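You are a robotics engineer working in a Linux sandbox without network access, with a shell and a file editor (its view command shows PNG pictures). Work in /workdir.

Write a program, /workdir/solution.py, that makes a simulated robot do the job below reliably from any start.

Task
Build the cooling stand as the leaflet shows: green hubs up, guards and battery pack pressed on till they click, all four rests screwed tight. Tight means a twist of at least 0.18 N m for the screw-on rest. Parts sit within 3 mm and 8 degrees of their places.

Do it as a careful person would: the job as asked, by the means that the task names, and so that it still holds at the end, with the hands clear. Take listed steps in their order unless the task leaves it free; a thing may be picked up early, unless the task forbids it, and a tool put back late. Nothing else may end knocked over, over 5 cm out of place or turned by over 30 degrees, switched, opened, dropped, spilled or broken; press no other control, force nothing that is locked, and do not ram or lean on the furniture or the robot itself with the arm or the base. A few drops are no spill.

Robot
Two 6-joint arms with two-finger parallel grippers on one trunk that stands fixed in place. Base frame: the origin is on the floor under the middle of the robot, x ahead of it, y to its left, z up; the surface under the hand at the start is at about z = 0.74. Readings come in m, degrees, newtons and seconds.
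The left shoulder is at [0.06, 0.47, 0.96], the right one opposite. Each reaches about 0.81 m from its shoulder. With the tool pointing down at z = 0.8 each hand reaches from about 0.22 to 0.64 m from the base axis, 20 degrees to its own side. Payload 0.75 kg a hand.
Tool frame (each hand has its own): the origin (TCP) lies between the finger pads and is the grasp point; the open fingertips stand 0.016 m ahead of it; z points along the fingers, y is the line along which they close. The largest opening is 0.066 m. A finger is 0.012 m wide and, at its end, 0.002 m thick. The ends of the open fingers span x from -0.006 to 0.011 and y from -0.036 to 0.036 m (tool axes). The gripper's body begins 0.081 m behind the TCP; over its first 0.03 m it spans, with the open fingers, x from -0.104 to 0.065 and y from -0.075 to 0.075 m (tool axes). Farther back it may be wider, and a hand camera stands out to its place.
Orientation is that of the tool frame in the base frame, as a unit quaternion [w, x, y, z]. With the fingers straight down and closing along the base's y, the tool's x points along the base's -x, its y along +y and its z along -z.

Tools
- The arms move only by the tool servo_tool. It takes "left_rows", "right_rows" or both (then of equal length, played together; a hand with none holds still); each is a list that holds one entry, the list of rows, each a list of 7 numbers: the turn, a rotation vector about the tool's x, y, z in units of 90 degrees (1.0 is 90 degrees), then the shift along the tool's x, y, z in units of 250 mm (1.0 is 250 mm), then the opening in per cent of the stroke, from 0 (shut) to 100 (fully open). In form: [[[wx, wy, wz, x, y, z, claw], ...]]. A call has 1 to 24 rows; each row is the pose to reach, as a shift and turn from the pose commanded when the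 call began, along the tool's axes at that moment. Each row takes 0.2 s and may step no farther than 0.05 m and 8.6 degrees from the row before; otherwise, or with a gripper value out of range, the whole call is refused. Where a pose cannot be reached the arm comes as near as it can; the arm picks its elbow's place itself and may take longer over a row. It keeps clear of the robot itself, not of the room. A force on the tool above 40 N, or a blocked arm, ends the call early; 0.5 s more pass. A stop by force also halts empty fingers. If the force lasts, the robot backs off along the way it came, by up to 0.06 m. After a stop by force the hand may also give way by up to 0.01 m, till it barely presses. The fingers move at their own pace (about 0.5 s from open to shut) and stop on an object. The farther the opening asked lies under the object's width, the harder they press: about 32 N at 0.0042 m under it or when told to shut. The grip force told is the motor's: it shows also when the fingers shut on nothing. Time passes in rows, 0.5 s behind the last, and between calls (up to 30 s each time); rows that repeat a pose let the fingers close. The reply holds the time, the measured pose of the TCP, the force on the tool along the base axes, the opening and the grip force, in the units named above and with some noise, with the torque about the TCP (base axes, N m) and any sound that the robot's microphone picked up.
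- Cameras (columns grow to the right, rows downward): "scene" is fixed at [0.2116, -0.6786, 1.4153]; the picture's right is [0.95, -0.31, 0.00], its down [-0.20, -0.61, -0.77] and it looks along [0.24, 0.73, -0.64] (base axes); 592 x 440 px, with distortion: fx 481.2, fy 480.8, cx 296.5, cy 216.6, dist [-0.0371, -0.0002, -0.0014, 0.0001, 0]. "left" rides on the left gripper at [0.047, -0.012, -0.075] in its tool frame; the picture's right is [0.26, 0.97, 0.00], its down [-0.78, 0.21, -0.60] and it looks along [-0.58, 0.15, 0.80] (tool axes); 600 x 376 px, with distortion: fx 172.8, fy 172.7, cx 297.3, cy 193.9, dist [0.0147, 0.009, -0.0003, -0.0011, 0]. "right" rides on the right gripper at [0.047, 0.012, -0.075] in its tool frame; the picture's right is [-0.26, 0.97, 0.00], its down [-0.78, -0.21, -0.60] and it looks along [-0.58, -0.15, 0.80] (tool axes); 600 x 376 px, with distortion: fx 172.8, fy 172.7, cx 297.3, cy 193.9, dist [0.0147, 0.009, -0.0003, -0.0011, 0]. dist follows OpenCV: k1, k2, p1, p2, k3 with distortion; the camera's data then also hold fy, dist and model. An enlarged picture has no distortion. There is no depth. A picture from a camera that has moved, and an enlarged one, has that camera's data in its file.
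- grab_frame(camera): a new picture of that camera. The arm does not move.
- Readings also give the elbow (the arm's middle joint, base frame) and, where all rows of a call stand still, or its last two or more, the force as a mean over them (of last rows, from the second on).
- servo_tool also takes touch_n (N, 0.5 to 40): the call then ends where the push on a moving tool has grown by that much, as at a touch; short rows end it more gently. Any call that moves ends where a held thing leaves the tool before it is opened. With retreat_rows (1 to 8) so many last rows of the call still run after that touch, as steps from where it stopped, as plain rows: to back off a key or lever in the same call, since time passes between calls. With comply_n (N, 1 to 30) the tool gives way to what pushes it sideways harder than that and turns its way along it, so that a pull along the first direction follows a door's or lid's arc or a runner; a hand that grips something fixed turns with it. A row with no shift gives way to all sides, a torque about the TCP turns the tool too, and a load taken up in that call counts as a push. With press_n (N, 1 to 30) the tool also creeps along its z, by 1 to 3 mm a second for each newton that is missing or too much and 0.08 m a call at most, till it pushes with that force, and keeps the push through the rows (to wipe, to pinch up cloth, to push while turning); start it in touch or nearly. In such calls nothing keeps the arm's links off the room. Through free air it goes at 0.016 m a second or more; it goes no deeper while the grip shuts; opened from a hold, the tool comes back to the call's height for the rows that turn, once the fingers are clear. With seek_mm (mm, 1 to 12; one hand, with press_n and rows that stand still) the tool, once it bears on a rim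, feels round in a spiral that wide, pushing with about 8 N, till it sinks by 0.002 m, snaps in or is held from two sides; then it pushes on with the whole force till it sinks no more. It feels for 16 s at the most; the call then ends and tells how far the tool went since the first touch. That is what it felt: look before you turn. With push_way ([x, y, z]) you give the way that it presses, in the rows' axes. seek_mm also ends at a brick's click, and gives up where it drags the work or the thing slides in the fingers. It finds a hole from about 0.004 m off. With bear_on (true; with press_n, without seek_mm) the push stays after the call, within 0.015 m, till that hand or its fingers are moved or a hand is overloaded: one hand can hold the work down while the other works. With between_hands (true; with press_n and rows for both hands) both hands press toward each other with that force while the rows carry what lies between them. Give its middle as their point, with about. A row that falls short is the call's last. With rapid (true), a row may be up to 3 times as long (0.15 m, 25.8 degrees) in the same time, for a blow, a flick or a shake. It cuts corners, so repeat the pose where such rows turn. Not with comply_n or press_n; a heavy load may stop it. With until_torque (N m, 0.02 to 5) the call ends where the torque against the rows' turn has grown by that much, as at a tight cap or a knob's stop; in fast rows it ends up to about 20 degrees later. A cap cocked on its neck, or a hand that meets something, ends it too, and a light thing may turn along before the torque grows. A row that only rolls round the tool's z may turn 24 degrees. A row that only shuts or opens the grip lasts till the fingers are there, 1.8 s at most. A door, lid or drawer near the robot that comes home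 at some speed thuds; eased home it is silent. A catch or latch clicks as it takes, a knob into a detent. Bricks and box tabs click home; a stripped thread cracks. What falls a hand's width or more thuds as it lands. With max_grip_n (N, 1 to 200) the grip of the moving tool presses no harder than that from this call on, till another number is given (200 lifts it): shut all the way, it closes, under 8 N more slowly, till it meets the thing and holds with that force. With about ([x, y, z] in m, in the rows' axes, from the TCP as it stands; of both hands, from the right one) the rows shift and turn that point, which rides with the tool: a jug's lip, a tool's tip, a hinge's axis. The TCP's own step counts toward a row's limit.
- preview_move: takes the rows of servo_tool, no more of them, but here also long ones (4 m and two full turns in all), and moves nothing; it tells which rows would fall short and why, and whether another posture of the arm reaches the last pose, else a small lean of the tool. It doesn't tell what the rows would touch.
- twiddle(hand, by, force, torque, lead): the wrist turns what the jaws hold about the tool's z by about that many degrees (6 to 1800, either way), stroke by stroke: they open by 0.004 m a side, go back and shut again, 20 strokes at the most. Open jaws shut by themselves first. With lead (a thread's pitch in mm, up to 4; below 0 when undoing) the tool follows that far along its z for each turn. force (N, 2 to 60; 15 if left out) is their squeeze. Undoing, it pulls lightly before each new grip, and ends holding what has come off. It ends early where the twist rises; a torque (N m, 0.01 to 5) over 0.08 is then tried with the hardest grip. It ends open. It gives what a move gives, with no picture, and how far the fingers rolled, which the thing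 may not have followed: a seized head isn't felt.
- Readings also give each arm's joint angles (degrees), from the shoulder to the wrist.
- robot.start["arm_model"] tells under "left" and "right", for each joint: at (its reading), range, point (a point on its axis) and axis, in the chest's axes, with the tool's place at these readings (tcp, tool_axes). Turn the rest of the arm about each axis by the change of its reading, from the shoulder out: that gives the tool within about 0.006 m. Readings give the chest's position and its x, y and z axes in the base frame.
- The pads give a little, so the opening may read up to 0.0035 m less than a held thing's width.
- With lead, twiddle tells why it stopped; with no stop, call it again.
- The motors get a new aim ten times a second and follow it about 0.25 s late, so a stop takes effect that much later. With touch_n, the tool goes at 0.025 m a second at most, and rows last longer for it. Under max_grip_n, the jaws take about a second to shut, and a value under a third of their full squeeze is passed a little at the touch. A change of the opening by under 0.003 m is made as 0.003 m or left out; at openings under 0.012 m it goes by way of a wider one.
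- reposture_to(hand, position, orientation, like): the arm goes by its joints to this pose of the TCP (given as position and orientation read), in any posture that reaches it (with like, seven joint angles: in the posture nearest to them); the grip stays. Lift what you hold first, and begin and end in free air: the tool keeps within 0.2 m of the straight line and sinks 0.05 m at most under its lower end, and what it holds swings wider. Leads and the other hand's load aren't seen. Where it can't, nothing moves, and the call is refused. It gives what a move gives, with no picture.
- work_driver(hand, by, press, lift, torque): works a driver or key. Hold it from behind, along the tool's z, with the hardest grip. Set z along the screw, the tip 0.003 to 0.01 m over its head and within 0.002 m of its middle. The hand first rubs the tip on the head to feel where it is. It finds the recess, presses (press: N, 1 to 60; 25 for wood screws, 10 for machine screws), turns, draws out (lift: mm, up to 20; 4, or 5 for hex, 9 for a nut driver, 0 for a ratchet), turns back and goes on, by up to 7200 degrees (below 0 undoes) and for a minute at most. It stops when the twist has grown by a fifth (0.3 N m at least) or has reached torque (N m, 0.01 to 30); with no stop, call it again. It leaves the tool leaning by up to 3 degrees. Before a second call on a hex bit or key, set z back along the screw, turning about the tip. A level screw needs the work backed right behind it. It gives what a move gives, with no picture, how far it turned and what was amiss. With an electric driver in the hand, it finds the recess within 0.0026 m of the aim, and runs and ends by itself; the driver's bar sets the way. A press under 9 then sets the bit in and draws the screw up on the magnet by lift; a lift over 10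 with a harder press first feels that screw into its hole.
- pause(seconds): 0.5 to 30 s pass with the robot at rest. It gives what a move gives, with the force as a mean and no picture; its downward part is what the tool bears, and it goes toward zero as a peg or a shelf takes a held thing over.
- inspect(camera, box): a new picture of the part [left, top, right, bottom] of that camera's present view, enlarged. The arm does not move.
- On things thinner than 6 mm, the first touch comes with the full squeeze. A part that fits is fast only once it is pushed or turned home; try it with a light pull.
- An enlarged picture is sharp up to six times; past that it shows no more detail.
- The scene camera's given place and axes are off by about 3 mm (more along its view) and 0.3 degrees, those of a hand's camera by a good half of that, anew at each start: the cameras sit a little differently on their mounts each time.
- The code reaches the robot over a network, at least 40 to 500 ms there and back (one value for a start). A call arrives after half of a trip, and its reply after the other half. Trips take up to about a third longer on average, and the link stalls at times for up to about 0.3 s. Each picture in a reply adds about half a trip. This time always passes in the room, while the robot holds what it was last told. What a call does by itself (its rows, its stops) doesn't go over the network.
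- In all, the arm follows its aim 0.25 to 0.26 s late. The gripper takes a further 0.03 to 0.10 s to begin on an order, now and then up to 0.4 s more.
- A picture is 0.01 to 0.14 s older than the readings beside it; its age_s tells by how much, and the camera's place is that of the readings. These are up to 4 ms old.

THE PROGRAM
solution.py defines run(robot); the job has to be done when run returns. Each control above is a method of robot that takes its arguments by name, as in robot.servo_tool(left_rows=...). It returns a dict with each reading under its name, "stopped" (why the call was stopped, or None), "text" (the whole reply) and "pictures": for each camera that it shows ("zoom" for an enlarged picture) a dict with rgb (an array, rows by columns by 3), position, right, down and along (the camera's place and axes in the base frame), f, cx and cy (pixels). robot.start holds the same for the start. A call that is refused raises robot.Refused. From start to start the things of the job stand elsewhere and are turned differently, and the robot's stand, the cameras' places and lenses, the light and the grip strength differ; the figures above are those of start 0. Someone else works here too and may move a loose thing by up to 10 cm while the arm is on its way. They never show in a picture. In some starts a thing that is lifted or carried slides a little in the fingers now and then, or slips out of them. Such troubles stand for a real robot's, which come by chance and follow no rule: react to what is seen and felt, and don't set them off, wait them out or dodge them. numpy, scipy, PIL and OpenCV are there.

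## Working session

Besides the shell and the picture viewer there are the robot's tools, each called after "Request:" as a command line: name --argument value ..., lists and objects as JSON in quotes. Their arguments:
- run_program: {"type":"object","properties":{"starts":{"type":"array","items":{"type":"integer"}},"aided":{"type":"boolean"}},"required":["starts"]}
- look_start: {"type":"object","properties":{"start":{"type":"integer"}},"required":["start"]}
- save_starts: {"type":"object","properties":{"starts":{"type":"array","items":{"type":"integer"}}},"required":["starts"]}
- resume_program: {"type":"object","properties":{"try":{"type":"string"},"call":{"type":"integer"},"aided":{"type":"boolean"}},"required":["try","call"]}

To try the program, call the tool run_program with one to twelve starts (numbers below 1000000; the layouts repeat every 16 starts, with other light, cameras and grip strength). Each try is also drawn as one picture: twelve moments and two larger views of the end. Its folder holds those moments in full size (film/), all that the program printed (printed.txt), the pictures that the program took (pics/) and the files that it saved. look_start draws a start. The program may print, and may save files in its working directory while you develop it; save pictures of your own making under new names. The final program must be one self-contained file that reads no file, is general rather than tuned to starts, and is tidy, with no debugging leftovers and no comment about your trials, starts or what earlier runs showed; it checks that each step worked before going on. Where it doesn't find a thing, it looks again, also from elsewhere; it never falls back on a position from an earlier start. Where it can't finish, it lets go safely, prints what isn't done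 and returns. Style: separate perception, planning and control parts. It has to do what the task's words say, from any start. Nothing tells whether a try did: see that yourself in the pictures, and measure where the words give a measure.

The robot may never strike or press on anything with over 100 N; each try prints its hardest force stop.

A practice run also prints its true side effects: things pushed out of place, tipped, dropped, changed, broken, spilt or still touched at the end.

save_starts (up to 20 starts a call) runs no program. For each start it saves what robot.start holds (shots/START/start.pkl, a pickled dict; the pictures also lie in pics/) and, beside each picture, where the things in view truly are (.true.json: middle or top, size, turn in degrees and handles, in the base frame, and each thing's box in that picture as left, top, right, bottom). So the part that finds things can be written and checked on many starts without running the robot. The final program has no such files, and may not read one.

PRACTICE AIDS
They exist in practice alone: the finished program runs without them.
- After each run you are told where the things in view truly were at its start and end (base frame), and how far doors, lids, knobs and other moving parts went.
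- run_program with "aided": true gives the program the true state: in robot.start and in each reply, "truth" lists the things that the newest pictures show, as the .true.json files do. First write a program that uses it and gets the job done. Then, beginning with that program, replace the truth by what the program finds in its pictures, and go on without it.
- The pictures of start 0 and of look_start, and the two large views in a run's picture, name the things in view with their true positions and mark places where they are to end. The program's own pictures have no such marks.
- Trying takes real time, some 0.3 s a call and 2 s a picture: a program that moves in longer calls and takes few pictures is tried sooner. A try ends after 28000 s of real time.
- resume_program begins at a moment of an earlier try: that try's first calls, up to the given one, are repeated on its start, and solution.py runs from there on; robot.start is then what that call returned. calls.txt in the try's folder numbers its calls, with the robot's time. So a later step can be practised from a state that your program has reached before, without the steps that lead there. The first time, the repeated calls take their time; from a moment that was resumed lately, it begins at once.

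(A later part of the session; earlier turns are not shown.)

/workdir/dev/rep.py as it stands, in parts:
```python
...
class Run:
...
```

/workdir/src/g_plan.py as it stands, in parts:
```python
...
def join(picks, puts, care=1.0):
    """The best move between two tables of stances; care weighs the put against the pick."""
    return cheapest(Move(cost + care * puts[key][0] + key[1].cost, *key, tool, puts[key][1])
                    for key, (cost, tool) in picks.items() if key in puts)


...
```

Request:
run_program --starts '[4,7,8,9,11,13,1,5,6,10,12,15]' --aided true

```text
start 4: the program ran to its end; ended at 1326 s after 912 calls; force stops 0; side effects: none; picture: runs/027_start4/film.png
truly, at the start (base frame, m): stand plate middle [0.525, 0.15, 0.784], turned -90.0 degrees; dust filter middle [0.38, 0.245, 0.756], turned -90.0 degrees; quiet case fan middle [0.471, 0.557, 0.757], turned 94.0 degrees; dust filter middle [0.392, 0.16, 0.756], turned -73.0 degrees; quiet case fan middle [0.504, 0.355, 0.759], turned 88.0 degrees; dust filter middle [0.367, 0.052, 0.756], turned -149.0 degrees; quiet case fan middle [0.662, 0.531, 0.753], turned -68.0 degrees; spacer post middle [0.516, -0.221, 0.771], turned 31.0 degrees; spacer post middle [0.537, -0.092, 0.771], turned -50.0 degrees; spacer post middle [0.38, -0.213, 0.771], turned -163.0 degrees; spacer post middle [0.567, -0.164, 0.771], turned 29.0 degrees; finger guard middle [0.572, 0.48, 0.756], turned -25.0 degrees; finger guard middle [0.382, 0.36, 0.756], turned 32.0 degrees; finger guard middle [0.374, 0.623, 0.744], turned -146.0 degrees; screw-on rest middle [0.343, -0.029, 0.76], turned 173.0 degrees; screw-on rest middle [0.448, -0.227, 0.76], turned 114.0 degrees
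truly, at the end (base frame, m): stand plate middle [0.52, 0.149, 0.784], turned -92.0 degrees; dust filter middle [0.54, 0.07, 0.772], turned 178.0 degrees; quiet case fan middle [0.544, 0.148, 0.784], turned -2.0 degrees; dust filter middle [0.543, 0.148, 0.772], turned -2.0 degrees; quiet case fan middle [0.546, 0.226, 0.784], turned 88.0 degrees; dust filter middle [0.547, 0.226, 0.772], turned -92.0 degrees; quiet case fan middle [0.541, 0.07, 0.784], turned -92.0 degrees; spacer post middle [0.581, 0.283, 0.787], turned 103.0 degrees; spacer post middle [0.468, 0.288, 0.787], turned 6.0 degrees; spacer post middle [0.57, 0.011, 0.787], turned -6.0 degrees; spacer post middle [0.458, 0.016, 0.787], turned 41.0 degrees; finger guard middle [0.544, 0.149, 0.797], turned -2.0 degrees; finger guard middle [0.54, 0.071, 0.797], turned 178.0 degrees; finger guard middle [0.547, 0.226, 0.797], turned 178.0 degrees; screw-on rest middle [0.57, 0.011, 0.814], turned 108.0 degrees; screw-on rest middle [0.458, 0.016, 0.82], turned 81.0 degrees
fan: the fan is not where it was
done 18 clock None

start 7: the program ran to its end; ended at 828 s after 470 calls; force stops 0; side effects: none; picture: runs/027_start7/film.png
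truly, at the start (base frame, m): stand plate middle [0.525, 0.1, 0.784], turned -90.0 degrees; dust filter middle [0.407, 0.209, 0.756], turned 75.0 degrees; quiet case fan middle [0.495, 0.522, 0.754], turned 106.0 degrees; dust filter middle [0.372, 0.119, 0.756], turned -45.0 degrees; quiet case fan middle [0.66, 0.391, 0.754], turned 42.0 degrees; dust filter middle [0.402, -0.019, 0.756], turned -113.0 degrees; quiet case fan middle [0.581, 0.534, 0.754], turned -38.0 degrees; spacer post middle [0.539, -0.259, 0.771], turned 130.0 degrees; spacer post middle [0.338, 0.059, 0.771], turned -167.0 degrees; spacer post middle [0.567, -0.32, 0.75], turned 180.0 degrees; spacer post middle [0.572, -0.091, 0.771], turned 10.0 degrees; finger guard middle [0.368, 0.388, 0.756], turned 151.0 degrees; finger guard middle [0.573, 0.361, 0.756], turned -36.0 degrees; finger guard middle [0.349, 0.549, 0.744], turned 76.0 degrees; screw-on rest middle [0.67, -0.196, 0.748], turned -107.0 degrees; screw-on rest middle [0.575, -0.211, 0.76], turned 67.0 degrees
truly, at the end (base frame, m): stand plate middle [0.525, 0.1, 0.784], turned -90.0 degrees; dust filter middle [0.55, 0.021, 0.772], turned 90.0 degrees; quiet case fan middle [0.55, 0.1, 0.784], turned 0.0 degrees; dust filter middle [0.549, 0.178, 0.772], turned 0.0 degrees; quiet case fan middle [0.55, 0.022, 0.784], turned 90.0 degrees; dust filter middle [0.55, 0.099, 0.772], turned -90.0 degrees; spacer post middle [0.582, -0.036, 0.787], turned -125.0 degrees; spacer post middle [0.581, 0.236, 0.787], turned -137.0 degrees; spacer post middle [0.567, -0.32, 0.75], turned 180.0 degrees; spacer post middle [0.469, -0.036, 0.787], turned 24.0 degrees; finger guard middle [0.549, 0.178, 0.797], turned -180.0 degrees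; finger guard middle [0.549, 0.1, 0.797], turned 0.0 degrees; finger guard middle [0.549, 0.022, 0.797], turned -90.0 degrees; screw-on rest middle [0.67, -0.196, 0.748], turned -107.0 degrees; screw-on rest middle [0.575, -0.211, 0.76], turned 67.0 degrees; screw-on rest middle [0.493, -0.196, 0.76], turned -104.0 degrees
battery pack: the battery pack is not where it was
spacer post: the spacer post is not where it was
spacer post: the spacer post is not where it was
spacer post: the spacer post is not where it was
spacer post: the spacer post is not where it was
spacer post: the spacer post is not where it was
spacer post: the spacer post is not where it was
spacer post: the spacer post is not where it was
spacer post: the spacer post is not where it was
done 13 clock None
Traceback (most recent call last):
  File "solution.py", line 1897, in run
  File "solution.py", line 1910, in experiment
  File "solution.py", line 1762, in build
<run_path>.Setback: a spacer post could not be fitted

start 8: the program ran to its end; ended at 859 s after 699 calls; force stops 0; side effects: none; picture: runs/027_start8/film.png
truly, at the start (base frame, m): stand plate middle [0.525, 0.05, 0.784], turned -90.0 degrees; dust filter middle [0.355, 0.135, 0.756], turned 85.0 degrees; quiet case fan middle [0.352, 0.435, 0.759], turned 174.0 degrees; dust filter middle [0.425, 0.307, 0.756], turned 92.0 degrees; quiet case fan middle [0.522, 0.474, 0.754], turned -27.0 degrees; dust filter middle [0.359, -0.073, 0.756], turned 121.0 degrees; quiet case fan middle [0.555, 0.386, 0.759], turned -62.0 degrees; spacer post middle [0.522, -0.146, 0.771], turned -37.0 degrees; spacer post middle [0.571, -0.327, 0.771], turned 141.0 degrees; spacer post middle [0.626, 0.109,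 0.771], turned 7.0 degrees; spacer post middle [0.652, -0.319, 0.75], turned 86.0 degrees; finger guard middle [0.433, 0.466, 0.753], turned -42.0 degrees; finger guard middle [0.708, 0.444, 0.744], turned -49.0 degrees; finger guard middle [0.501, 0.264, 0.756], turned 156.0 degrees; screw-on rest middle [0.659, -0.196, 0.748], turned -46.0 degrees; screw-on rest middle [0.356, -0.192, 0.76], turned -136.0 degrees
truly, at the end (base frame, m): stand plate middle [0.525, 0.05, 0.784], turned -90.0 degrees; dust filter middle [0.55, 0.05, 0.772], turned 0.0 degrees; quiet case fan middle [0.549, 0.128, 0.784], turned 180.0 degrees; dust filter middle [0.55, 0.127, 0.772], turned 90.0 degrees; quiet case fan middle [0.55, 0.05, 0.784], turned -90.0 degrees; dust filter middle [0.549, -0.029, 0.772], turned 180.0 degrees; quiet case fan middle [0.55, -0.028, 0.784], turned -180.0 degrees; spacer post middle [0.469, -0.086, 0.787], turned -24.0 degrees; spacer post middle [0.581, -0.086, 0.787], turned 156.0 degrees; spacer post middle [0.581, 0.186, 0.787], turned 7.0 degrees; spacer post middle [0.652, -0.319, 0.75], turned 86.0 degrees; finger guard middle [0.549, 0.128, 0.797], turned -90.0 degrees; finger guard middle [0.549, -0.028, 0.797], turned -90.0 degrees; finger guard middle [0.549, 0.05, 0.797], turned -90.0 degrees; screw-on rest middle [0.659, -0.196, 0.748], turned -46.0 degrees; screw-on rest middle [0.356, -0.192, 0.76], turned -136.0 degrees
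battery pack: the battery pack would not go on
battery pack: the battery pack would not go on
spacer post: the spacer post is not where it was
spacer post: the spacer post is not where it was
spacer post: the spacer post is not where it was
spacer post: the spacer post is not where it was
spacer post: the spacer post is not where it was
spacer post: the spacer post is not where it was
spacer post: the spacer post is not where it was
spacer post: the spacer post is not where it was
done 13 clock None
Traceback (most recent call last):
  File "solution.py", line 1897, in run
  File "solution.py", line 1910, in experiment
  File "solution.py", line 1762, in build
<run_path>.Setback: a spacer post could not be fitted

start 9: the program ran to its end; ended at 867 s after 587 calls; force stops 0; side effects: none; picture: runs/027_start9/film.png
truly, at the start (base frame, m): stand plate middle [0.525, 0.05, 0.784], turned -90.0 degrees; dust filter middle [0.392, 0.132, 0.756], turned -118.0 degrees; quiet case fan middle [0.492, 0.371, 0.759], turned -119.0 degrees; dust filter middle [0.4, 0.056, 0.756], turned -94.0 degrees; quiet case fan middle [0.572, 0.36, 0.759], turned -177.0 degrees; dust filter middle [0.383, -0.018, 0.756], turned 160.0 degrees; quiet case fan middle [0.579, 0.254, 0.759], turned 56.0 degrees; spacer post middle [0.653, -0.263, 0.759], turned -31.0 degrees; spacer post middle [0.652, -0.221, 0.75], turned 81.0 degrees; spacer post middle [0.565, -0.268, 0.771], turned 30.0 degrees; spacer post middle [0.447, -0.155, 0.771], turned -153.0 degrees; finger guard middle [0.498, 0.525, 0.744], turned 152.0 degrees; finger guard middle [0.374, 0.358, 0.756], turned -65.0 degrees; finger guard middle [0.707, 0.419, 0.744], turned 159.0 degrees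; screw-on rest middle [0.502, -0.164, 0.76], turned -16.0 degrees; screw-on rest middle [0.596, -0.324, 0.76], turned -143.0 degrees
truly, at the end (base frame, m): stand plate middle [0.525, 0.05, 0.784], turned -90.0 degrees; dust filter middle [0.549, 0.128, 0.772], turned -90.0 degrees; quiet case fan middle [0.55, 0.05, 0.784], turned 90.0 degrees; dust filter middle [0.549, -0.028, 0.772], turned -90.0 degrees; quiet case fan middle [0.55, -0.028, 0.784], turned 90.0 degrees; dust filter middle [0.549, 0.05, 0.772], turned -90.0 degrees; quiet case fan middle [0.549, 0.128, 0.784], turned 90.0 degrees; spacer post middle [0.469, -0.086, 0.787], turned 1.0 degrees; spacer post middle [0.652, -0.221, 0.75], turned 81.0 degrees; spacer post middle [0.581, -0.086, 0.787], turned 45.0 degrees; spacer post middle [0.581, 0.186, 0.787], turned -106.0 degrees; finger guard middle [0.549, 0.128, 0.797], turned -180.0 degrees; finger guard middle [0.549, 0.05, 0.797], turned 90.0 degrees; finger guard middle [0.549, -0.028, 0.797], turned 90.0 degrees; screw-on rest middle [0.502, -0.164, 0.76], turned -16.0 degrees; screw-on rest middle [0.596, -0.324, 0.76], turned -142.0 degrees
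finger guard: stopped in row 19 (left hand): the held thing left the tool; the commanded pose is now the measured one
finger guard: the finger guard would not go on
spacer post: the spacer post is not where it was
spacer post: the spacer post is not where it was
spacer post: the spacer post is not where it was
spacer post: the spacer post is not where it was
spacer post: the spacer post is not where it was
spacer post: the spacer post is not where it was
spacer post: the spacer post is not where it was
spacer post: the spacer post is not where it was
spacer post: the spacer post is not where it was
done 13 clock None
Traceback (most recent call last):
  File "solution.py", line 1897, in run
  File "solution.py", line 1910, in experiment
  File "solution.py", line 1762, in build
<run_path>.Setback: a spacer post could not be fitted

start 11: the program ran to its end; ended at 918 s after 542 calls; force stops 0; side effects: none; picture: runs/027_start11/film.png
truly, at the start (base frame, m): stand plate middle [0.525, 0.05, 0.784], turned -90.0 degrees; dust filter middle [0.385, 0.205, 0.756], turned 126.0 degrees; quiet case fan middle [0.46, 0.363, 0.759], turned 119.0 degrees; dust filter middle [0.367, 0.067, 0.756], turned -179.0 degrees; quiet case fan middle [0.365, 0.301, 0.759], turned 136.0 degrees; dust filter middle [0.38, -0.045, 0.756], turned -90.0 degrees; quiet case fan middle [0.463, 0.458, 0.757], turned -64.0 degrees; spacer post middle [0.407, -0.096, 0.771], turned -88.0 degrees; spacer post middle [0.466, -0.259, 0.771], turned 140.0 degrees; spacer post middle [0.539, -0.132, 0.771], turned 36.0 degrees; spacer post middle [0.451, -0.322, 0.771], turned -109.0 degrees; finger guard middle [0.385, 0.385, 0.756], turned -90.0 degrees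; finger guard middle [0.579, 0.459, 0.754], turned 11.0 degrees; finger guard middle [0.577, 0.253, 0.756], turned -144.0 degrees; screw-on rest middle [0.56, -0.345, 0.76], turned -127.0 degrees; screw-on rest middle [0.373, -0.262, 0.76], turned -52.0 degrees
truly, at the end (base frame, m): stand plate middle [0.525, 0.05, 0.784], turned -90.0 degrees; dust filter middle [0.549, 0.128, 0.772], turned 180.0 degrees; quiet case fan middle [0.55, 0.05, 0.784], turned -90.0 degrees; dust filter middle [0.549, 0.05, 0.772], turned 0.0 degrees; quiet case fan middle [0.549, -0.028, 0.784], turned 90.0 degrees; dust filter middle [0.549, -0.028, 0.772], turned -90.0 degrees; quiet case fan middle [0.549, 0.128, 0.784], turned 180.0 degrees; spacer post middle [0.581, -0.086, 0.787], turned -103.0 degrees; spacer post middle [0.419, -0.03, 0.762], turned 98.0 degrees; spacer post middle [0.581, 0.186, 0.787], turned 93.0 degrees; spacer post middle [0.368, -0.029, 0.762], turned -96.0 degrees; finger guard middle [0.549, 0.05, 0.797], turned 90.0 degrees; finger guard middle [0.549, 0.128, 0.798], turned -90.0 degrees; finger guard middle [0.549, -0.028, 0.797], turned -180.0 degrees; screw-on rest middle [0.56, -0.345, 0.76], turned -127.0 degrees; screw-on rest middle [0.373, -0.262, 0.76], turned -52.0 degrees
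spacer post: stopped in row 8 (left hand): the held thing left the tool; the commanded pose is now the measured one
spacer post: the spacer post is not where it was
spacer post: none can be taken
spacer post: none can be taken
spacer post: none can be taken
spacer post: none can be taken
spacer post: none can be taken
spacer post: none can be taken
spacer post: none can be taken
spacer post: none can be taken
done 12 clock None
Traceback (most recent call last):
  File "solution.py", line 1897, in run
  File "solution.py", line 1910, in experiment
  File "solution.py", line 1762, in build
<run_path>.Setback: a spacer post could not be fitted

start 13: the program ran to its end; ended at 1929 s after 1188 calls; force stops 0; side effects: none; picture: runs/027_start13/film.png
truly, at the start (base frame, m): stand plate middle [0.475, 0.1, 0.784], turned -90.0 degrees; dust filter middle [0.324, 0.255, 0.756], turned 132.0 degrees; quiet case fan middle [0.429, 0.527, 0.754], turned -150.0 degrees; dust filter middle [0.337, 0.359, 0.756], turned -118.0 degrees; quiet case fan middle [0.568, 0.434, 0.759], turned 119.0 degrees; dust filter middle [0.378, -0.252, 0.756], turned -170.0 degrees; quiet case fan middle [0.304, 0.121, 0.759], turned -99.0 degrees; spacer post middle [0.55, -0.225, 0.771], turned 29.0 degrees; spacer post middle [0.485, -0.201, 0.771], turned 26.0 degrees; spacer post middle [0.302, -0.235, 0.771], turned -83.0 degrees; spacer post middle [0.484, -0.139, 0.771], turned 11.0 degrees; finger guard middle [0.436, 0.432, 0.756], turned -62.0 degrees; finger guard middle [0.556, 0.518, 0.752], turned -80.0 degrees; finger guard middle [0.54, 0.323, 0.756], turned -35.0 degrees; screw-on rest middle [0.495, -0.255, 0.76], turned -3.0 degrees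; screw-on rest middle [0.302, 0.016, 0.76], turned -180.0 degrees
truly, at the end (base frame, m): stand plate middle [0.471, 0.099, 0.784], turned -91.0 degrees; dust filter middle [0.496, 0.098, 0.772], turned 178.0 degrees; quiet case fan middle [0.498, 0.176, 0.784], turned -92.0 degrees; dust filter middle [0.498, 0.175, 0.772], turned -91.0 degrees; quiet case fan middle [0.496, 0.098, 0.784], turned 88.0 degrees; dust filter middle [0.493, 0.02, 0.772], turned -2.0 degrees; quiet case fan middle [0.493, 0.02, 0.784], turned 88.0 degrees; spacer post middle [0.412, -0.036, 0.787], turned 43.0 degrees; spacer post middle [0.525, -0.039, 0.787], turned 37.0 degrees; spacer post middle [0.53, 0.233, 0.787], turned -19.0 degrees; spacer post middle [0.419, 0.236, 0.787], turned 54.0 degrees; finger guard middle [0.495, 0.098, 0.797], turned -91.0 degrees; finger guard middle [0.497, 0.176, 0.797], turned 179.0 degrees; finger guard middle [0.493, 0.02, 0.797], turned 89.0 degrees; screw-on rest middle [0.498, -0.043, 0.783], turned -76.0 degrees; screw-on rest middle [0.524, -0.039, 0.814], turned 155.0 degrees
screw-on rest: it does not sit in its place
screw-on rest: it does not sit in its place
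screw-on rest: none can be taken
screw-on rest: none can be taken
screw-on rest: none can be taken
screw-on rest: none can be taken
screw-on rest: none can be taken
screw-on rest: none can be taken
screw-on rest: none can be taken
screw-on rest: none can be taken
done 16 clock None
Traceback (most recent call last):
  File "solution.py", line 1897, in run
  File "solution.py", line 1910, in experiment
  File "solution.py", line 1762, in build
<run_path>.Setback: a screw-on rest could not be fitted

start 1: the program ran to its end; ended at 1276 s after 756 calls; force stops 1, the hardest at 40 N; side effects: none; picture: runs/027_start1/film.png
truly, at the start (base frame, m): stand plate middle [0.525, 0.05, 0.784], turned -90.0 degrees; dust filter middle [0.578, 0.314, 0.756], turned 148.0 degrees; quiet case fan middle [0.371, 0.346, 0.759], turned -10.0 degrees; dust filter middle [0.38, 0.05, 0.756], turned -90.0 degrees; quiet case fan middle [0.495, 0.279, 0.759], turned -69.0 degrees; dust filter middle [0.38, -0.045, 0.756], turned -90.0 degrees; quiet case fan middle [0.572, 0.454, 0.758], turned -180.0 degrees; spacer post middle [0.676, -0.257, 0.759], turned 96.0 degrees; spacer post middle [0.52, -0.254, 0.771], turned 101.0 degrees; spacer post middle [0.457, -0.193, 0.771], turned 124.0 degrees; spacer post middle [0.381, -0.265, 0.771], turned -28.0 degrees; finger guard middle [0.36, 0.419, 0.756], turned -84.0 degrees; finger guard middle [0.473, 0.365, 0.756], turned -12.0 degrees; finger guard middle [0.353, 0.498, 0.744], turned 21.0 degrees; screw-on rest middle [0.361, -0.124, 0.76], turned -100.0 degrees; screw-on rest middle [0.519, -0.164, 0.76], turned -40.0 degrees
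truly, at the end (base frame, m): stand plate middle [0.531, 0.052, 0.784], turned -90.0 degrees; dust filter middle [0.554, 0.13, 0.772], turned -180.0 degrees; quiet case fan middle [0.554, 0.052, 0.784], turned -180.0 degrees; dust filter middle [0.555, -0.025, 0.772], turned -90.0 degrees; quiet case fan middle [0.555, -0.025, 0.784], turned -180.0 degrees; dust filter middle [0.554, 0.052, 0.772], turned -90.0 degrees; quiet case fan middle [0.554, 0.13, 0.784], turned 90.0 degrees; spacer post middle [0.371, 0.001, 0.771], turned 127.0 degrees; spacer post middle [0.587, -0.084, 0.787], turned 101.0 degrees; spacer post middle [0.476, -0.084, 0.787], turned 139.0 degrees; spacer post middle [0.585, 0.189, 0.787], turned 39.0 degrees; finger guard middle [0.555, -0.026, 0.797], turned -180.0 degrees; finger guard middle [0.554, 0.13, 0.797], turned 0.0 degrees; finger guard middle [0.555, 0.052, 0.797], turned -180.0 degrees; screw-on rest middle [0.362, -0.123, 0.76], turned -100.0 degrees; screw-on rest middle [0.52, -0.163, 0.76], turned -40.0 degrees
dust filter: the dust filter is not where it was
battery pack: stopped in row 10 (right hand): the force on the tool passed its limit at 40 N (the readings are from after the stop); the commanded pose is now the measured one
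battery pack: the battery pack would not go on
spacer post: the spacer post is not where it was
spacer post: the spacer post does not lie right in the fingers
spacer post: the spacer post is not where it was
spacer post: the spacer post is not where it was
spacer post: the spacer post is not where it was
spacer post: the spacer post is not where it was
spacer post: the spacer post is not where it was
done 13 clock None
Traceback (most recent call last):
  File "solution.py", line 1897, in run
  File "solution.py", line 1910, in experiment
  File "solution.py", line 1762, in build
<run_path>.Setback: a spacer post could not be fitted

start 5: the program ran to its end; ended at 868 s after 589 calls; force stops 0; side effects: none; picture: runs/027_start5/film.png
truly, at the start (base frame, m): stand plate middle [0.525, 0.05, 0.784], turned -90.0 degrees; dust filter middle [0.38, 0.145, 0.756], turned -90.0 degrees; quiet case fan middle [0.44, 0.461, 0.757], turned -138.0 degrees; dust filter middle [0.388, -0.035, 0.756], turned -106.0 degrees; quiet case fan middle [0.471, 0.313, 0.759], turned -54.0 degrees; dust filter middle [0.362, -0.153, 0.756], turned -87.0 degrees; quiet case fan middle [0.615, 0.341, 0.759], turned 20.0 degrees; spacer post middle [0.411, -0.267, 0.771], turned 71.0 degrees; spacer post middle [0.396, -0.219, 0.771], turned 67.0 degrees; spacer post middle [0.579, -0.331, 0.771], turned -50.0 degrees; spacer post middle [0.619, -0.147, 0.771], turned 92.0 degrees; finger guard middle [0.536, 0.494, 0.744], turned 167.0 degrees; finger guard middle [0.62, 0.415, 0.756], turned -91.0 degrees; finger guard middle [0.376, 0.225, 0.756], turned -120.0 degrees; screw-on rest middle [0.353, -0.231, 0.76], turned -91.0 degrees; screw-on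 rest middle [0.568, -0.284, 0.76], turned 73.0 degrees
truly, at the end (base frame, m): stand plate middle [0.525, 0.05, 0.784], turned -90.0 degrees; dust filter middle [0.549, 0.128, 0.772], turned 0.0 degrees; quiet case fan middle [0.549, 0.128, 0.784], turned 180.0 degrees; dust filter middle [0.549, 0.05, 0.772], turned 0.0 degrees; quiet case fan middle [0.549, 0.05, 0.784], turned 90.0 degrees; dust filter middle [0.549, -0.028, 0.772], turned 0.0 degrees; quiet case fan middle [0.549, -0.028, 0.784], turned -90.0 degrees; spacer post middle [0.469, -0.086, 0.787], turned 84.0 degrees; spacer post middle [0.469, 0.186, 0.787], turned 127.0 degrees; spacer post middle [0.581, 0.186, 0.787], turned 21.0 degrees; finger guard middle [0.549, -0.028, 0.797], turned 90.0 degrees; finger guard middle [0.549, 0.128, 0.797], turned -90.0 degrees; finger guard middle [0.549, 0.05, 0.797], turned -180.0 degrees; screw-on rest middle [0.469, -0.086, 0.82], turned 150.0 degrees; screw-on rest middle [0.581, 0.186, 0.82], turned 52.0 degrees; screw-on rest middle [0.469, 0.186, 0.82], turned 75.0 degrees
done 18 clock None

start 6: the program ran to its end; ended at 864 s after 586 calls; force stops 0; side effects: none; picture: runs/027_start6/film.png
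truly, at the start (base frame, m): stand plate middle [0.525, 0.05, 0.784], turned -90.0 degrees; dust filter middle [0.371, 0.091, 0.756], turned 106.0 degrees; quiet case fan middle [0.374, 0.203, 0.759], turned -8.0 degrees; dust filter middle [0.365, -0.019, 0.756], turned -22.0 degrees; quiet case fan middle [0.511, 0.273, 0.759], turned -177.0 degrees; dust filter middle [0.381, -0.117, 0.756], turned -74.0 degrees; quiet case fan middle [0.599, 0.39, 0.759], turned 24.0 degrees; spacer post middle [0.626, -0.289, 0.771], turned -98.0 degrees; spacer post middle [0.563, -0.313, 0.771], turned -154.0 degrees; spacer post middle [0.614, -0.132, 0.771], turned -114.0 degrees; spacer post middle [0.47, -0.151, 0.771], turned 136.0 degrees; finger guard middle [0.472, 0.468, 0.752], turned -49.0 degrees; finger guard middle [0.461, 0.36, 0.756], turned -163.0 degrees; finger guard middle [0.616, 0.473, 0.751], turned 12.0 degrees; screw-on rest middle [0.669, -0.24, 0.748], turned -142.0 degrees; screw-on rest middle [0.489, -0.23, 0.76], turned -44.0 degrees
truly, at the end (base frame, m): stand plate middle [0.526, 0.05, 0.784], turned -90.0 degrees; dust filter middle [0.55, 0.128, 0.772], turned -180.0 degrees; quiet case fan middle [0.55, 0.05, 0.784], turned -90.0 degrees; dust filter middle [0.55, 0.05, 0.772], turned 90.0 degrees; quiet case fan middle [0.55, 0.128, 0.784], turned -180.0 degrees; dust filter middle [0.55, -0.028, 0.772], turned 0.0 degrees; quiet case fan middle [0.55, -0.028, 0.784], turned -90.0 degrees; spacer post middle [0.582, -0.086, 0.787], turned -82.0 degrees; spacer post middle [0.581, 0.186, 0.787], turned -79.0 degrees; spacer post middle [0.47, 0.186, 0.787], turned -54.0 degrees; spacer post middle [0.47, -0.086, 0.787], turned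 135.0 degrees; finger guard middle [0.55, -0.028, 0.797], turned 180.0 degrees; finger guard middle [0.55, 0.05, 0.797], turned 0.0 degrees; finger guard middle [0.55, 0.128, 0.797], turned -90.0 degrees; screw-on rest middle [0.47, 0.186, 0.82], turned 168.0 degrees; screw-on rest middle [0.582, -0.086, 0.82], turned -69.0 degrees
finger guard: stopped in row 12 (left hand): the held thing left the tool; the commanded pose is now the measured one
done 18 clock None

start 10: the program ran to its end; ended at 1003 s after 648 calls; force stops 25, the hardest at 49 N; side effects: none; picture: runs/027_start10/film.png
truly, at the start (base frame, m): stand plate middle [0.525, 0.05, 0.784], turned -90.0 degrees; dust filter middle [0.395, 0.204, 0.756], turned -63.0 degrees; quiet case fan middle [0.548, 0.466, 0.756], turned 117.0 degrees; dust filter middle [0.365, 0.081, 0.756], turned -156.0 degrees; quiet case fan middle [0.435, 0.3, 0.759], turned 169.0 degrees; dust filter middle [0.373, -0.093, 0.756], turned -52.0 degrees; quiet case fan middle [0.676, 0.384, 0.747], turned 24.0 degrees; spacer post middle [0.403, -0.21, 0.771], turned 80.0 degrees; spacer post middle [0.339, -0.021, 0.771], turned -55.0 degrees; spacer post middle [0.652, -0.228, 0.759], turned 76.0 degrees; spacer post middle [0.52, -0.233, 0.771], turned -107.0 degrees; finger guard middle [0.35, 0.499, 0.744], turned 16.0 degrees; finger guard middle [0.579, 0.303, 0.756], turned -161.0 degrees; finger guard middle [0.575, 0.385, 0.756], turned -90.0 degrees; screw-on rest middle [0.564, -0.165, 0.76], turned -56.0 degrees; screw-on rest middle [0.352, -0.241, 0.76], turned -25.0 degrees
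truly, at the end (base frame, m): stand plate middle [0.525, 0.05, 0.784], turned -90.0 degrees; dust filter middle [0.55, 0.05, 0.772], turned 90.0 degrees; quiet case fan middle [0.55, -0.027, 0.784], turned 0.0 degrees; dust filter middle [0.549, 0.128, 0.772], turned -90.0 degrees; quiet case fan middle [0.549, 0.128, 0.784], turned -180.0 degrees; dust filter middle [0.55, -0.027, 0.772], turned 0.0 degrees; quiet case fan middle [0.55, 0.05, 0.784], turned 0.0 degrees; spacer post middle [0.403, -0.21, 0.771], turned 80.0 degrees; spacer post middle [0.339, -0.021, 0.771], turned -55.0 degrees; spacer post middle [0.652, -0.228, 0.759], turned 76.0 degrees; spacer post middle [0.52, -0.233, 0.771], turned -107.0 degrees; finger guard middle [0.549, 0.05, 0.797], turned -180.0 degrees; finger guard middle [0.549, -0.028, 0.797], turned 89.0 degrees; finger guard middle [0.549, 0.128, 0.797], turned -90.0 degrees; screw-on rest middle [0.564, -0.165, 0.76], turned -56.0 degrees; screw-on rest middle [0.352, -0.241, 0.76], turned -25.0 degrees
dust filter: the dust filter is not where it was
battery pack: it did not click
battery pack: it did not click
battery pack: it did not click
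battery pack: it did not click
battery pack: it did not click
battery pack: it did not click
battery pack: it did not click
done 9 clock None
Traceback (most recent call last):
  File "solution.py", line 1897, in run
  File "solution.py", line 1910, in experiment
  File "solution.py", line 1762, in build
<run_path>.Setback: a battery pack could not be fitted

start 12: the program ran to its end; ended at 651 s after 424 calls; force stops 0; side effects: none; picture: runs/027_start12/film.png
truly, at the start (base frame, m): stand plate middle [0.475, 0.05, 0.784], turned -90.0 degrees; dust filter middle [0.605, 0.331, 0.751], turned -64.0 degrees; quiet case fan middle [0.341, 0.153, 0.759], turned -24.0 degrees; dust filter middle [0.352, 0.06, 0.756], turned -157.0 degrees; quiet case fan middle [0.423, 0.307, 0.759], turned -171.0 degrees; dust filter middle [0.323, -0.215, 0.756], turned 100.0 degrees; quiet case fan middle [0.404, 0.464, 0.756], turned 128.0 degrees; spacer post middle [0.616, -0.234, 0.759], turned 131.0 degrees; spacer post middle [0.421, -0.235, 0.771], turned -114.0 degrees; spacer post middle [0.571, -0.21, 0.771], turned 177.0 degrees; spacer post middle [0.367, -0.278, 0.771], turned 83.0 degrees; finger guard middle [0.388, 0.38, 0.756], turned -71.0 degrees; finger guard middle [0.333, 0.283, 0.756], turned 144.0 degrees; finger guard middle [0.52, 0.459, 0.754], turned 109.0 degrees; screw-on rest middle [0.304, -0.096, 0.76], turned -35.0 degrees; screw-on rest middle [0.504, -0.292, 0.76], turned 12.0 degrees
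truly, at the end (base frame, m): stand plate middle [0.475, 0.05, 0.784], turned -90.0 degrees; dust filter middle [0.499, 0.05, 0.772], turned -90.0 degrees; quiet case fan middle [0.499, 0.05, 0.784], turned 0.0 degrees; dust filter middle [0.499, 0.128, 0.772], turned -180.0 degrees; quiet case fan middle [0.499, -0.028, 0.784], turned 90.0 degrees; dust filter middle [0.499, -0.028, 0.772], turned 0.0 degrees; quiet case fan middle [0.499, 0.128, 0.784], turned 90.0 degrees; spacer post middle [0.616, -0.234, 0.759], turned 131.0 degrees; spacer post middle [0.336, 0.023, 0.771], turned -83.0 degrees; spacer post middle [0.571, -0.21, 0.771], turned 177.0 degrees; finger guard middle [0.499, -0.028, 0.797], turned 0.0 degrees; finger guard middle [0.499, 0.128, 0.797], turned -180.0 degrees; finger guard middle [0.499, 0.05, 0.797], turned 0.0 degrees; screw-on rest middle [0.304, -0.096, 0.76], turned -36.0 degrees; screw-on rest middle [0.504, -0.292, 0.76], turned 12.0 degrees; screw-on rest middle [0.312, -0.333, 0.76], turned 120.0 degrees
dust filter: the dust filter is not where it was
spacer post: the spacer post is not where it was
spacer post: the spacer post is not where it was
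spacer post: the spacer post is not where it was
spacer post: the spacer post is not where it was
spacer post: the spacer post is not where it was
spacer post: the spacer post is not where it was
spacer post: the spacer post is not where it was
done 11 clock None
Traceback (most recent call last):
  File "solution.py", line 1897, in run
  File "solution.py", line 1910, in experiment
  File "solution.py", line 1762, in build
<run_path>.Setback: a spacer post could not be fitted

start 15: the program ran to its end; ended at 238 s after 148 calls; force stops 0; side effects: none; picture: runs/027_start15/film.png
truly, at the start (base frame, m): stand plate middle [0.525, 0.05, 0.784], turned -90.0 degrees; dust filter middle [0.479, 0.248, 0.756], turned 173.0 degrees; quiet case fan middle [0.367, 0.24, 0.759], turned -63.0 degrees; dust filter middle [0.4, 0.055, 0.756], turned 129.0 degrees; quiet case fan middle [0.4, 0.484, 0.747], turned -3.0 degrees; dust filter middle [0.682, -0.223, 0.744], turned 107.0 degrees; quiet case fan middle [0.647, 0.301, 0.755], turned -97.0 degrees; spacer post middle [0.342, -0.117, 0.771], turned 171.0 degrees; spacer post middle [0.396, -0.243, 0.771], turned -152.0 degrees; spacer post middle [0.512, -0.229, 0.771], turned -179.0 degrees; spacer post middle [0.582, -0.262, 0.771], turned 145.0 degrees; finger guard middle [0.385, 0.385, 0.756], turned -90.0 degrees; finger guard middle [0.454, 0.356, 0.756], turned 1.0 degrees; finger guard middle [0.547, 0.433, 0.756], turned -12.0 degrees; screw-on rest middle [0.362, -0.174, 0.76], turned -36.0 degrees; screw-on rest middle [0.495, -0.279, 0.76], turned 159.0 degrees
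truly, at the end (base frame, m): stand plate middle [0.525, 0.05, 0.784], turned -90.0 degrees; dust filter middle [0.55, 0.05, 0.772], turned 90.0 degrees; quiet case fan middle [0.367, 0.24, 0.759], turned -63.0 degrees; dust filter middle [0.549, 0.128, 0.772], turned -180.0 degrees; quiet case fan middle [0.4, 0.484, 0.747], turned -3.0 degrees; dust filter middle [0.682, -0.223, 0.744], turned 107.0 degrees; quiet case fan middle [0.647, 0.301, 0.755], turned -97.0 degrees; spacer post middle [0.342, -0.117, 0.771], turned 171.0 degrees; spacer post middle [0.396, -0.243, 0.771], turned -152.0 degrees; spacer post middle [0.512, -0.229, 0.771], turned -179.0 degrees; spacer post middle [0.582, -0.262, 0.771], turned 144.0 degrees; finger guard middle [0.385, 0.385, 0.756], turned -90.0 degrees; finger guard middle [0.454, 0.356, 0.756], turned 1.0 degrees; finger guard middle [0.547, 0.433, 0.756], turned -12.0 degrees; screw-on rest middle [0.362, -0.174, 0.76], turned -36.0 degrees; screw-on rest middle [0.495, -0.279, 0.76], turned 159.0 degrees
dust filter: none can be taken
dust filter: none can be taken
dust filter: none can be taken
dust filter: none can be taken
dust filter: none can be taken
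dust filter: none can be taken
dust filter: none can be taken
dust filter: none can be taken
done 2 clock None
Traceback (most recent call last):
  File "solution.py", line 1897, in run
  File "solution.py", line 1910, in experiment
  File "solution.py", line 1762, in build
<run_path>.Setback: a dust filter could not be fitted
```

```bash
cd /workdir/dev && cat > sb.py <<'E'
"""sb.py RUN... : list setbacks with call numbers and preceding fits"""
from rep import *
for run in sys.argv[1:]:
    r=Run(run); n=0; fits=[]; plan=None; seen=collections=None; out=[]
    for e in r.L:
        if e['kind']=='call': n=e['n']
        if e['kind']=='fit': fits.append('%d%s%.2f/%d'%(e['n'],e['shape'].split()[-1][:2],e['score'],e['count']))
        if e['kind']=='plan': plan='%s%s at%s lean%d'%(e['side'][0],'' if e['final'] else '~',e['at'].round().astype(int).tolist(),e['lean']); fits=[]
        if e['kind']=='setback': out.append('%d %s [%s] %s'%(n,e['why'][-28:],plan,' '.join(fits[-3:]))); fits=[]
    print(run,*out[:5],sep='\n   ')
E
python3 sb.py 027_start7 027_start8 027_start9 027_start1/ 027_start12 027_start11 027_start13 2>&1 | head -50
```

```text
027_start7
   307 ery pack is not where it was [l at[372, 0, 762] lean0] 307pa0.00/0
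   415 cer post is not where it was [r~ at[567, -318, 755] lean49] 415po0.33/63
   423 cer post is not where it was [r~ at[567, -318, 751] lean49] 423po0.46/63
   430 cer post is not where it was [r~ at[568, -320, 751] lean49] 430po0.46/63
   437 cer post is not where it was [r~ at[568, -320, 751] lean49] 437po0.47/63
027_start8
   412 battery pack would not go on [l at[369, 2, 762] lean9] 410pl0.79/135 412pa0.77/60 412pl0.79/131
   486 battery pack would not go on [l at[371, 1, 762] lean10] 486pa0.66/54 486pa0.66/54 486pl0.70/159
   632 cer post is not where it was [r~ at[645, -317, 751] lean54] 630po0.62/78 632po0.50/62
   641 cer post is not where it was [r~ at[648, -318, 751] lean50] 641po0.43/63
   648 cer post is not where it was [r~ at[647, -317, 752] lean50] 648po0.40/63
027_start9
   248 pose is now the measured one [l at[496, 525, 744] lean10] 241gu0.92/192 243gu0.91/192 247gu0.90/176
   308 finger guard would not go on [l at[556, 140, 796] lean15] 306pl0.81/165 308gu0.95/178 308pl0.80/159
   448 cer post is not where it was [r at[652, -264, 759] lean25] 448po0.11/63
   533 cer post is not where it was [r~ at[652, -223, 751] lean50] 533po0.41/63
   540 cer post is not where it was [r~ at[652, -222, 751] lean50] 540po0.42/63
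Traceback (most recent call last):
  File "/workdir/dev/sb.py", line 4, in <module>
    r=Run(run); n=0; fits=[]; plan=None; seen=collections=None; out=[]
  File "/workdir/dev/rep.py", line 5, in __init__
    s.dir=glob.glob(f'../runs/{run}*')[0]; s.L=pickle.load(open(s.dir+'/log.pkl','rb')); fs=sorted(glob.glob(s.dir+'/pics/*_zoom.png'),key=lambda f:int(os.path.basename(f).split('_')[0]))
                                                           ~~~~^^^^^^^^^^^^^^^^^^^^^^^
FileNotFoundError: [Errno 2] No such file or directory: '../runs/027_start1/film/log.pkl'
```

```bash
cd /workdir; ls; wc -l src/*.py dev/*.py; cat mk.sh; ls runs | tail -20
```

```text
__pycache__
dev
mk.sh
pics
runs
shots
solution.py
src
src_old1
start0
tools_truth.py
   141 src/a_0base.py
    58 src/a_linkage.py
   258 src/b_shapes.py
   192 src/c_fit.py
    73 src/d_camera.py
   135 src/e_find.py
   325 src/g_plan.py
   139 src/m_arm.py
   280 src/n_hand.py
   125 src/s_survey.py
   104 src/w_job.py
    13 src/z_run.py
    29 dev/cal0.py
    22 dev/cal1.py
    24 dev/col0.py
    46 dev/dim0.py
    36 dev/dim1.py
    25 dev/dim2.py
    32 dev/e1.py
    16 dev/e10.py
    15 dev/e11.py
    13 dev/e12.py
     8 dev/e13.py
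    26 dev/e14.py
    16 dev/e15.py
    16 dev/e2.py
    28 dev/e3.py
    10 dev/e4.py
    31 dev/e5.py
    25 dev/e6.py
    19 dev/e7.py
    12 dev/e8.py
    14 dev/e9.py
    16 dev/ev.py
    20 dev/find0.py
    22 dev/fr1.py
    22 dev/fr2.py
    18 dev/hov0.py
    38 dev/kin0.py
    28 dev/lib0.py
    57 dev/load.py
    39 dev/meas0.py
    19 dev/meas1.py
     6 dev/mkstate.py
    27 dev/mock.py
    10 dev/mont.py
    16 dev/pl0.py
    15 dev/plot.py
    58 dev/rec.py
    28 dev/rep.py
    10 dev/sb.py
     0 dev/state.py
    15 dev/t1.py
     7 dev/t2.py
    23 dev/t3.py
    27 dev/t4.py
     9 dev/t5.py
    10 dev/t6.py
    12 dev/top0.py
    20 dev/views.py
    34 dev/x_ctl.py
    35 dev/x_ctl2.py
    26 dev/x_e1.py
    16 dev/x_e2.py
    30 dev/x_e3.py
    22 dev/x_e4.py
    16 dev/x_e5.py
    12 dev/x_full.py
    15 dev/x_glide.py
     3 dev/x_survey.py
  3087 total
#!/bin/bash
# mk.sh experiment : builds solution.py from the sources, the recorder and one experiment
cd /workdir
if [ -z "$1" ]; then cat src/*.py > solution.py; else cat src/*.py dev/rec.py dev/state.py dev/x_$1.py > solution.py; fi
python3 -m py_compile solution.py && wc -l solution.py
020_start2
020_start3
021_start2
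022_start2
023_start2
024_start2
025_start2
026_start2
027_start1
027_start10
027_start11
027_start12
027_start13
027_start15
027_start4
027_start5
027_start6
027_start7
027_start8
027_start9
```

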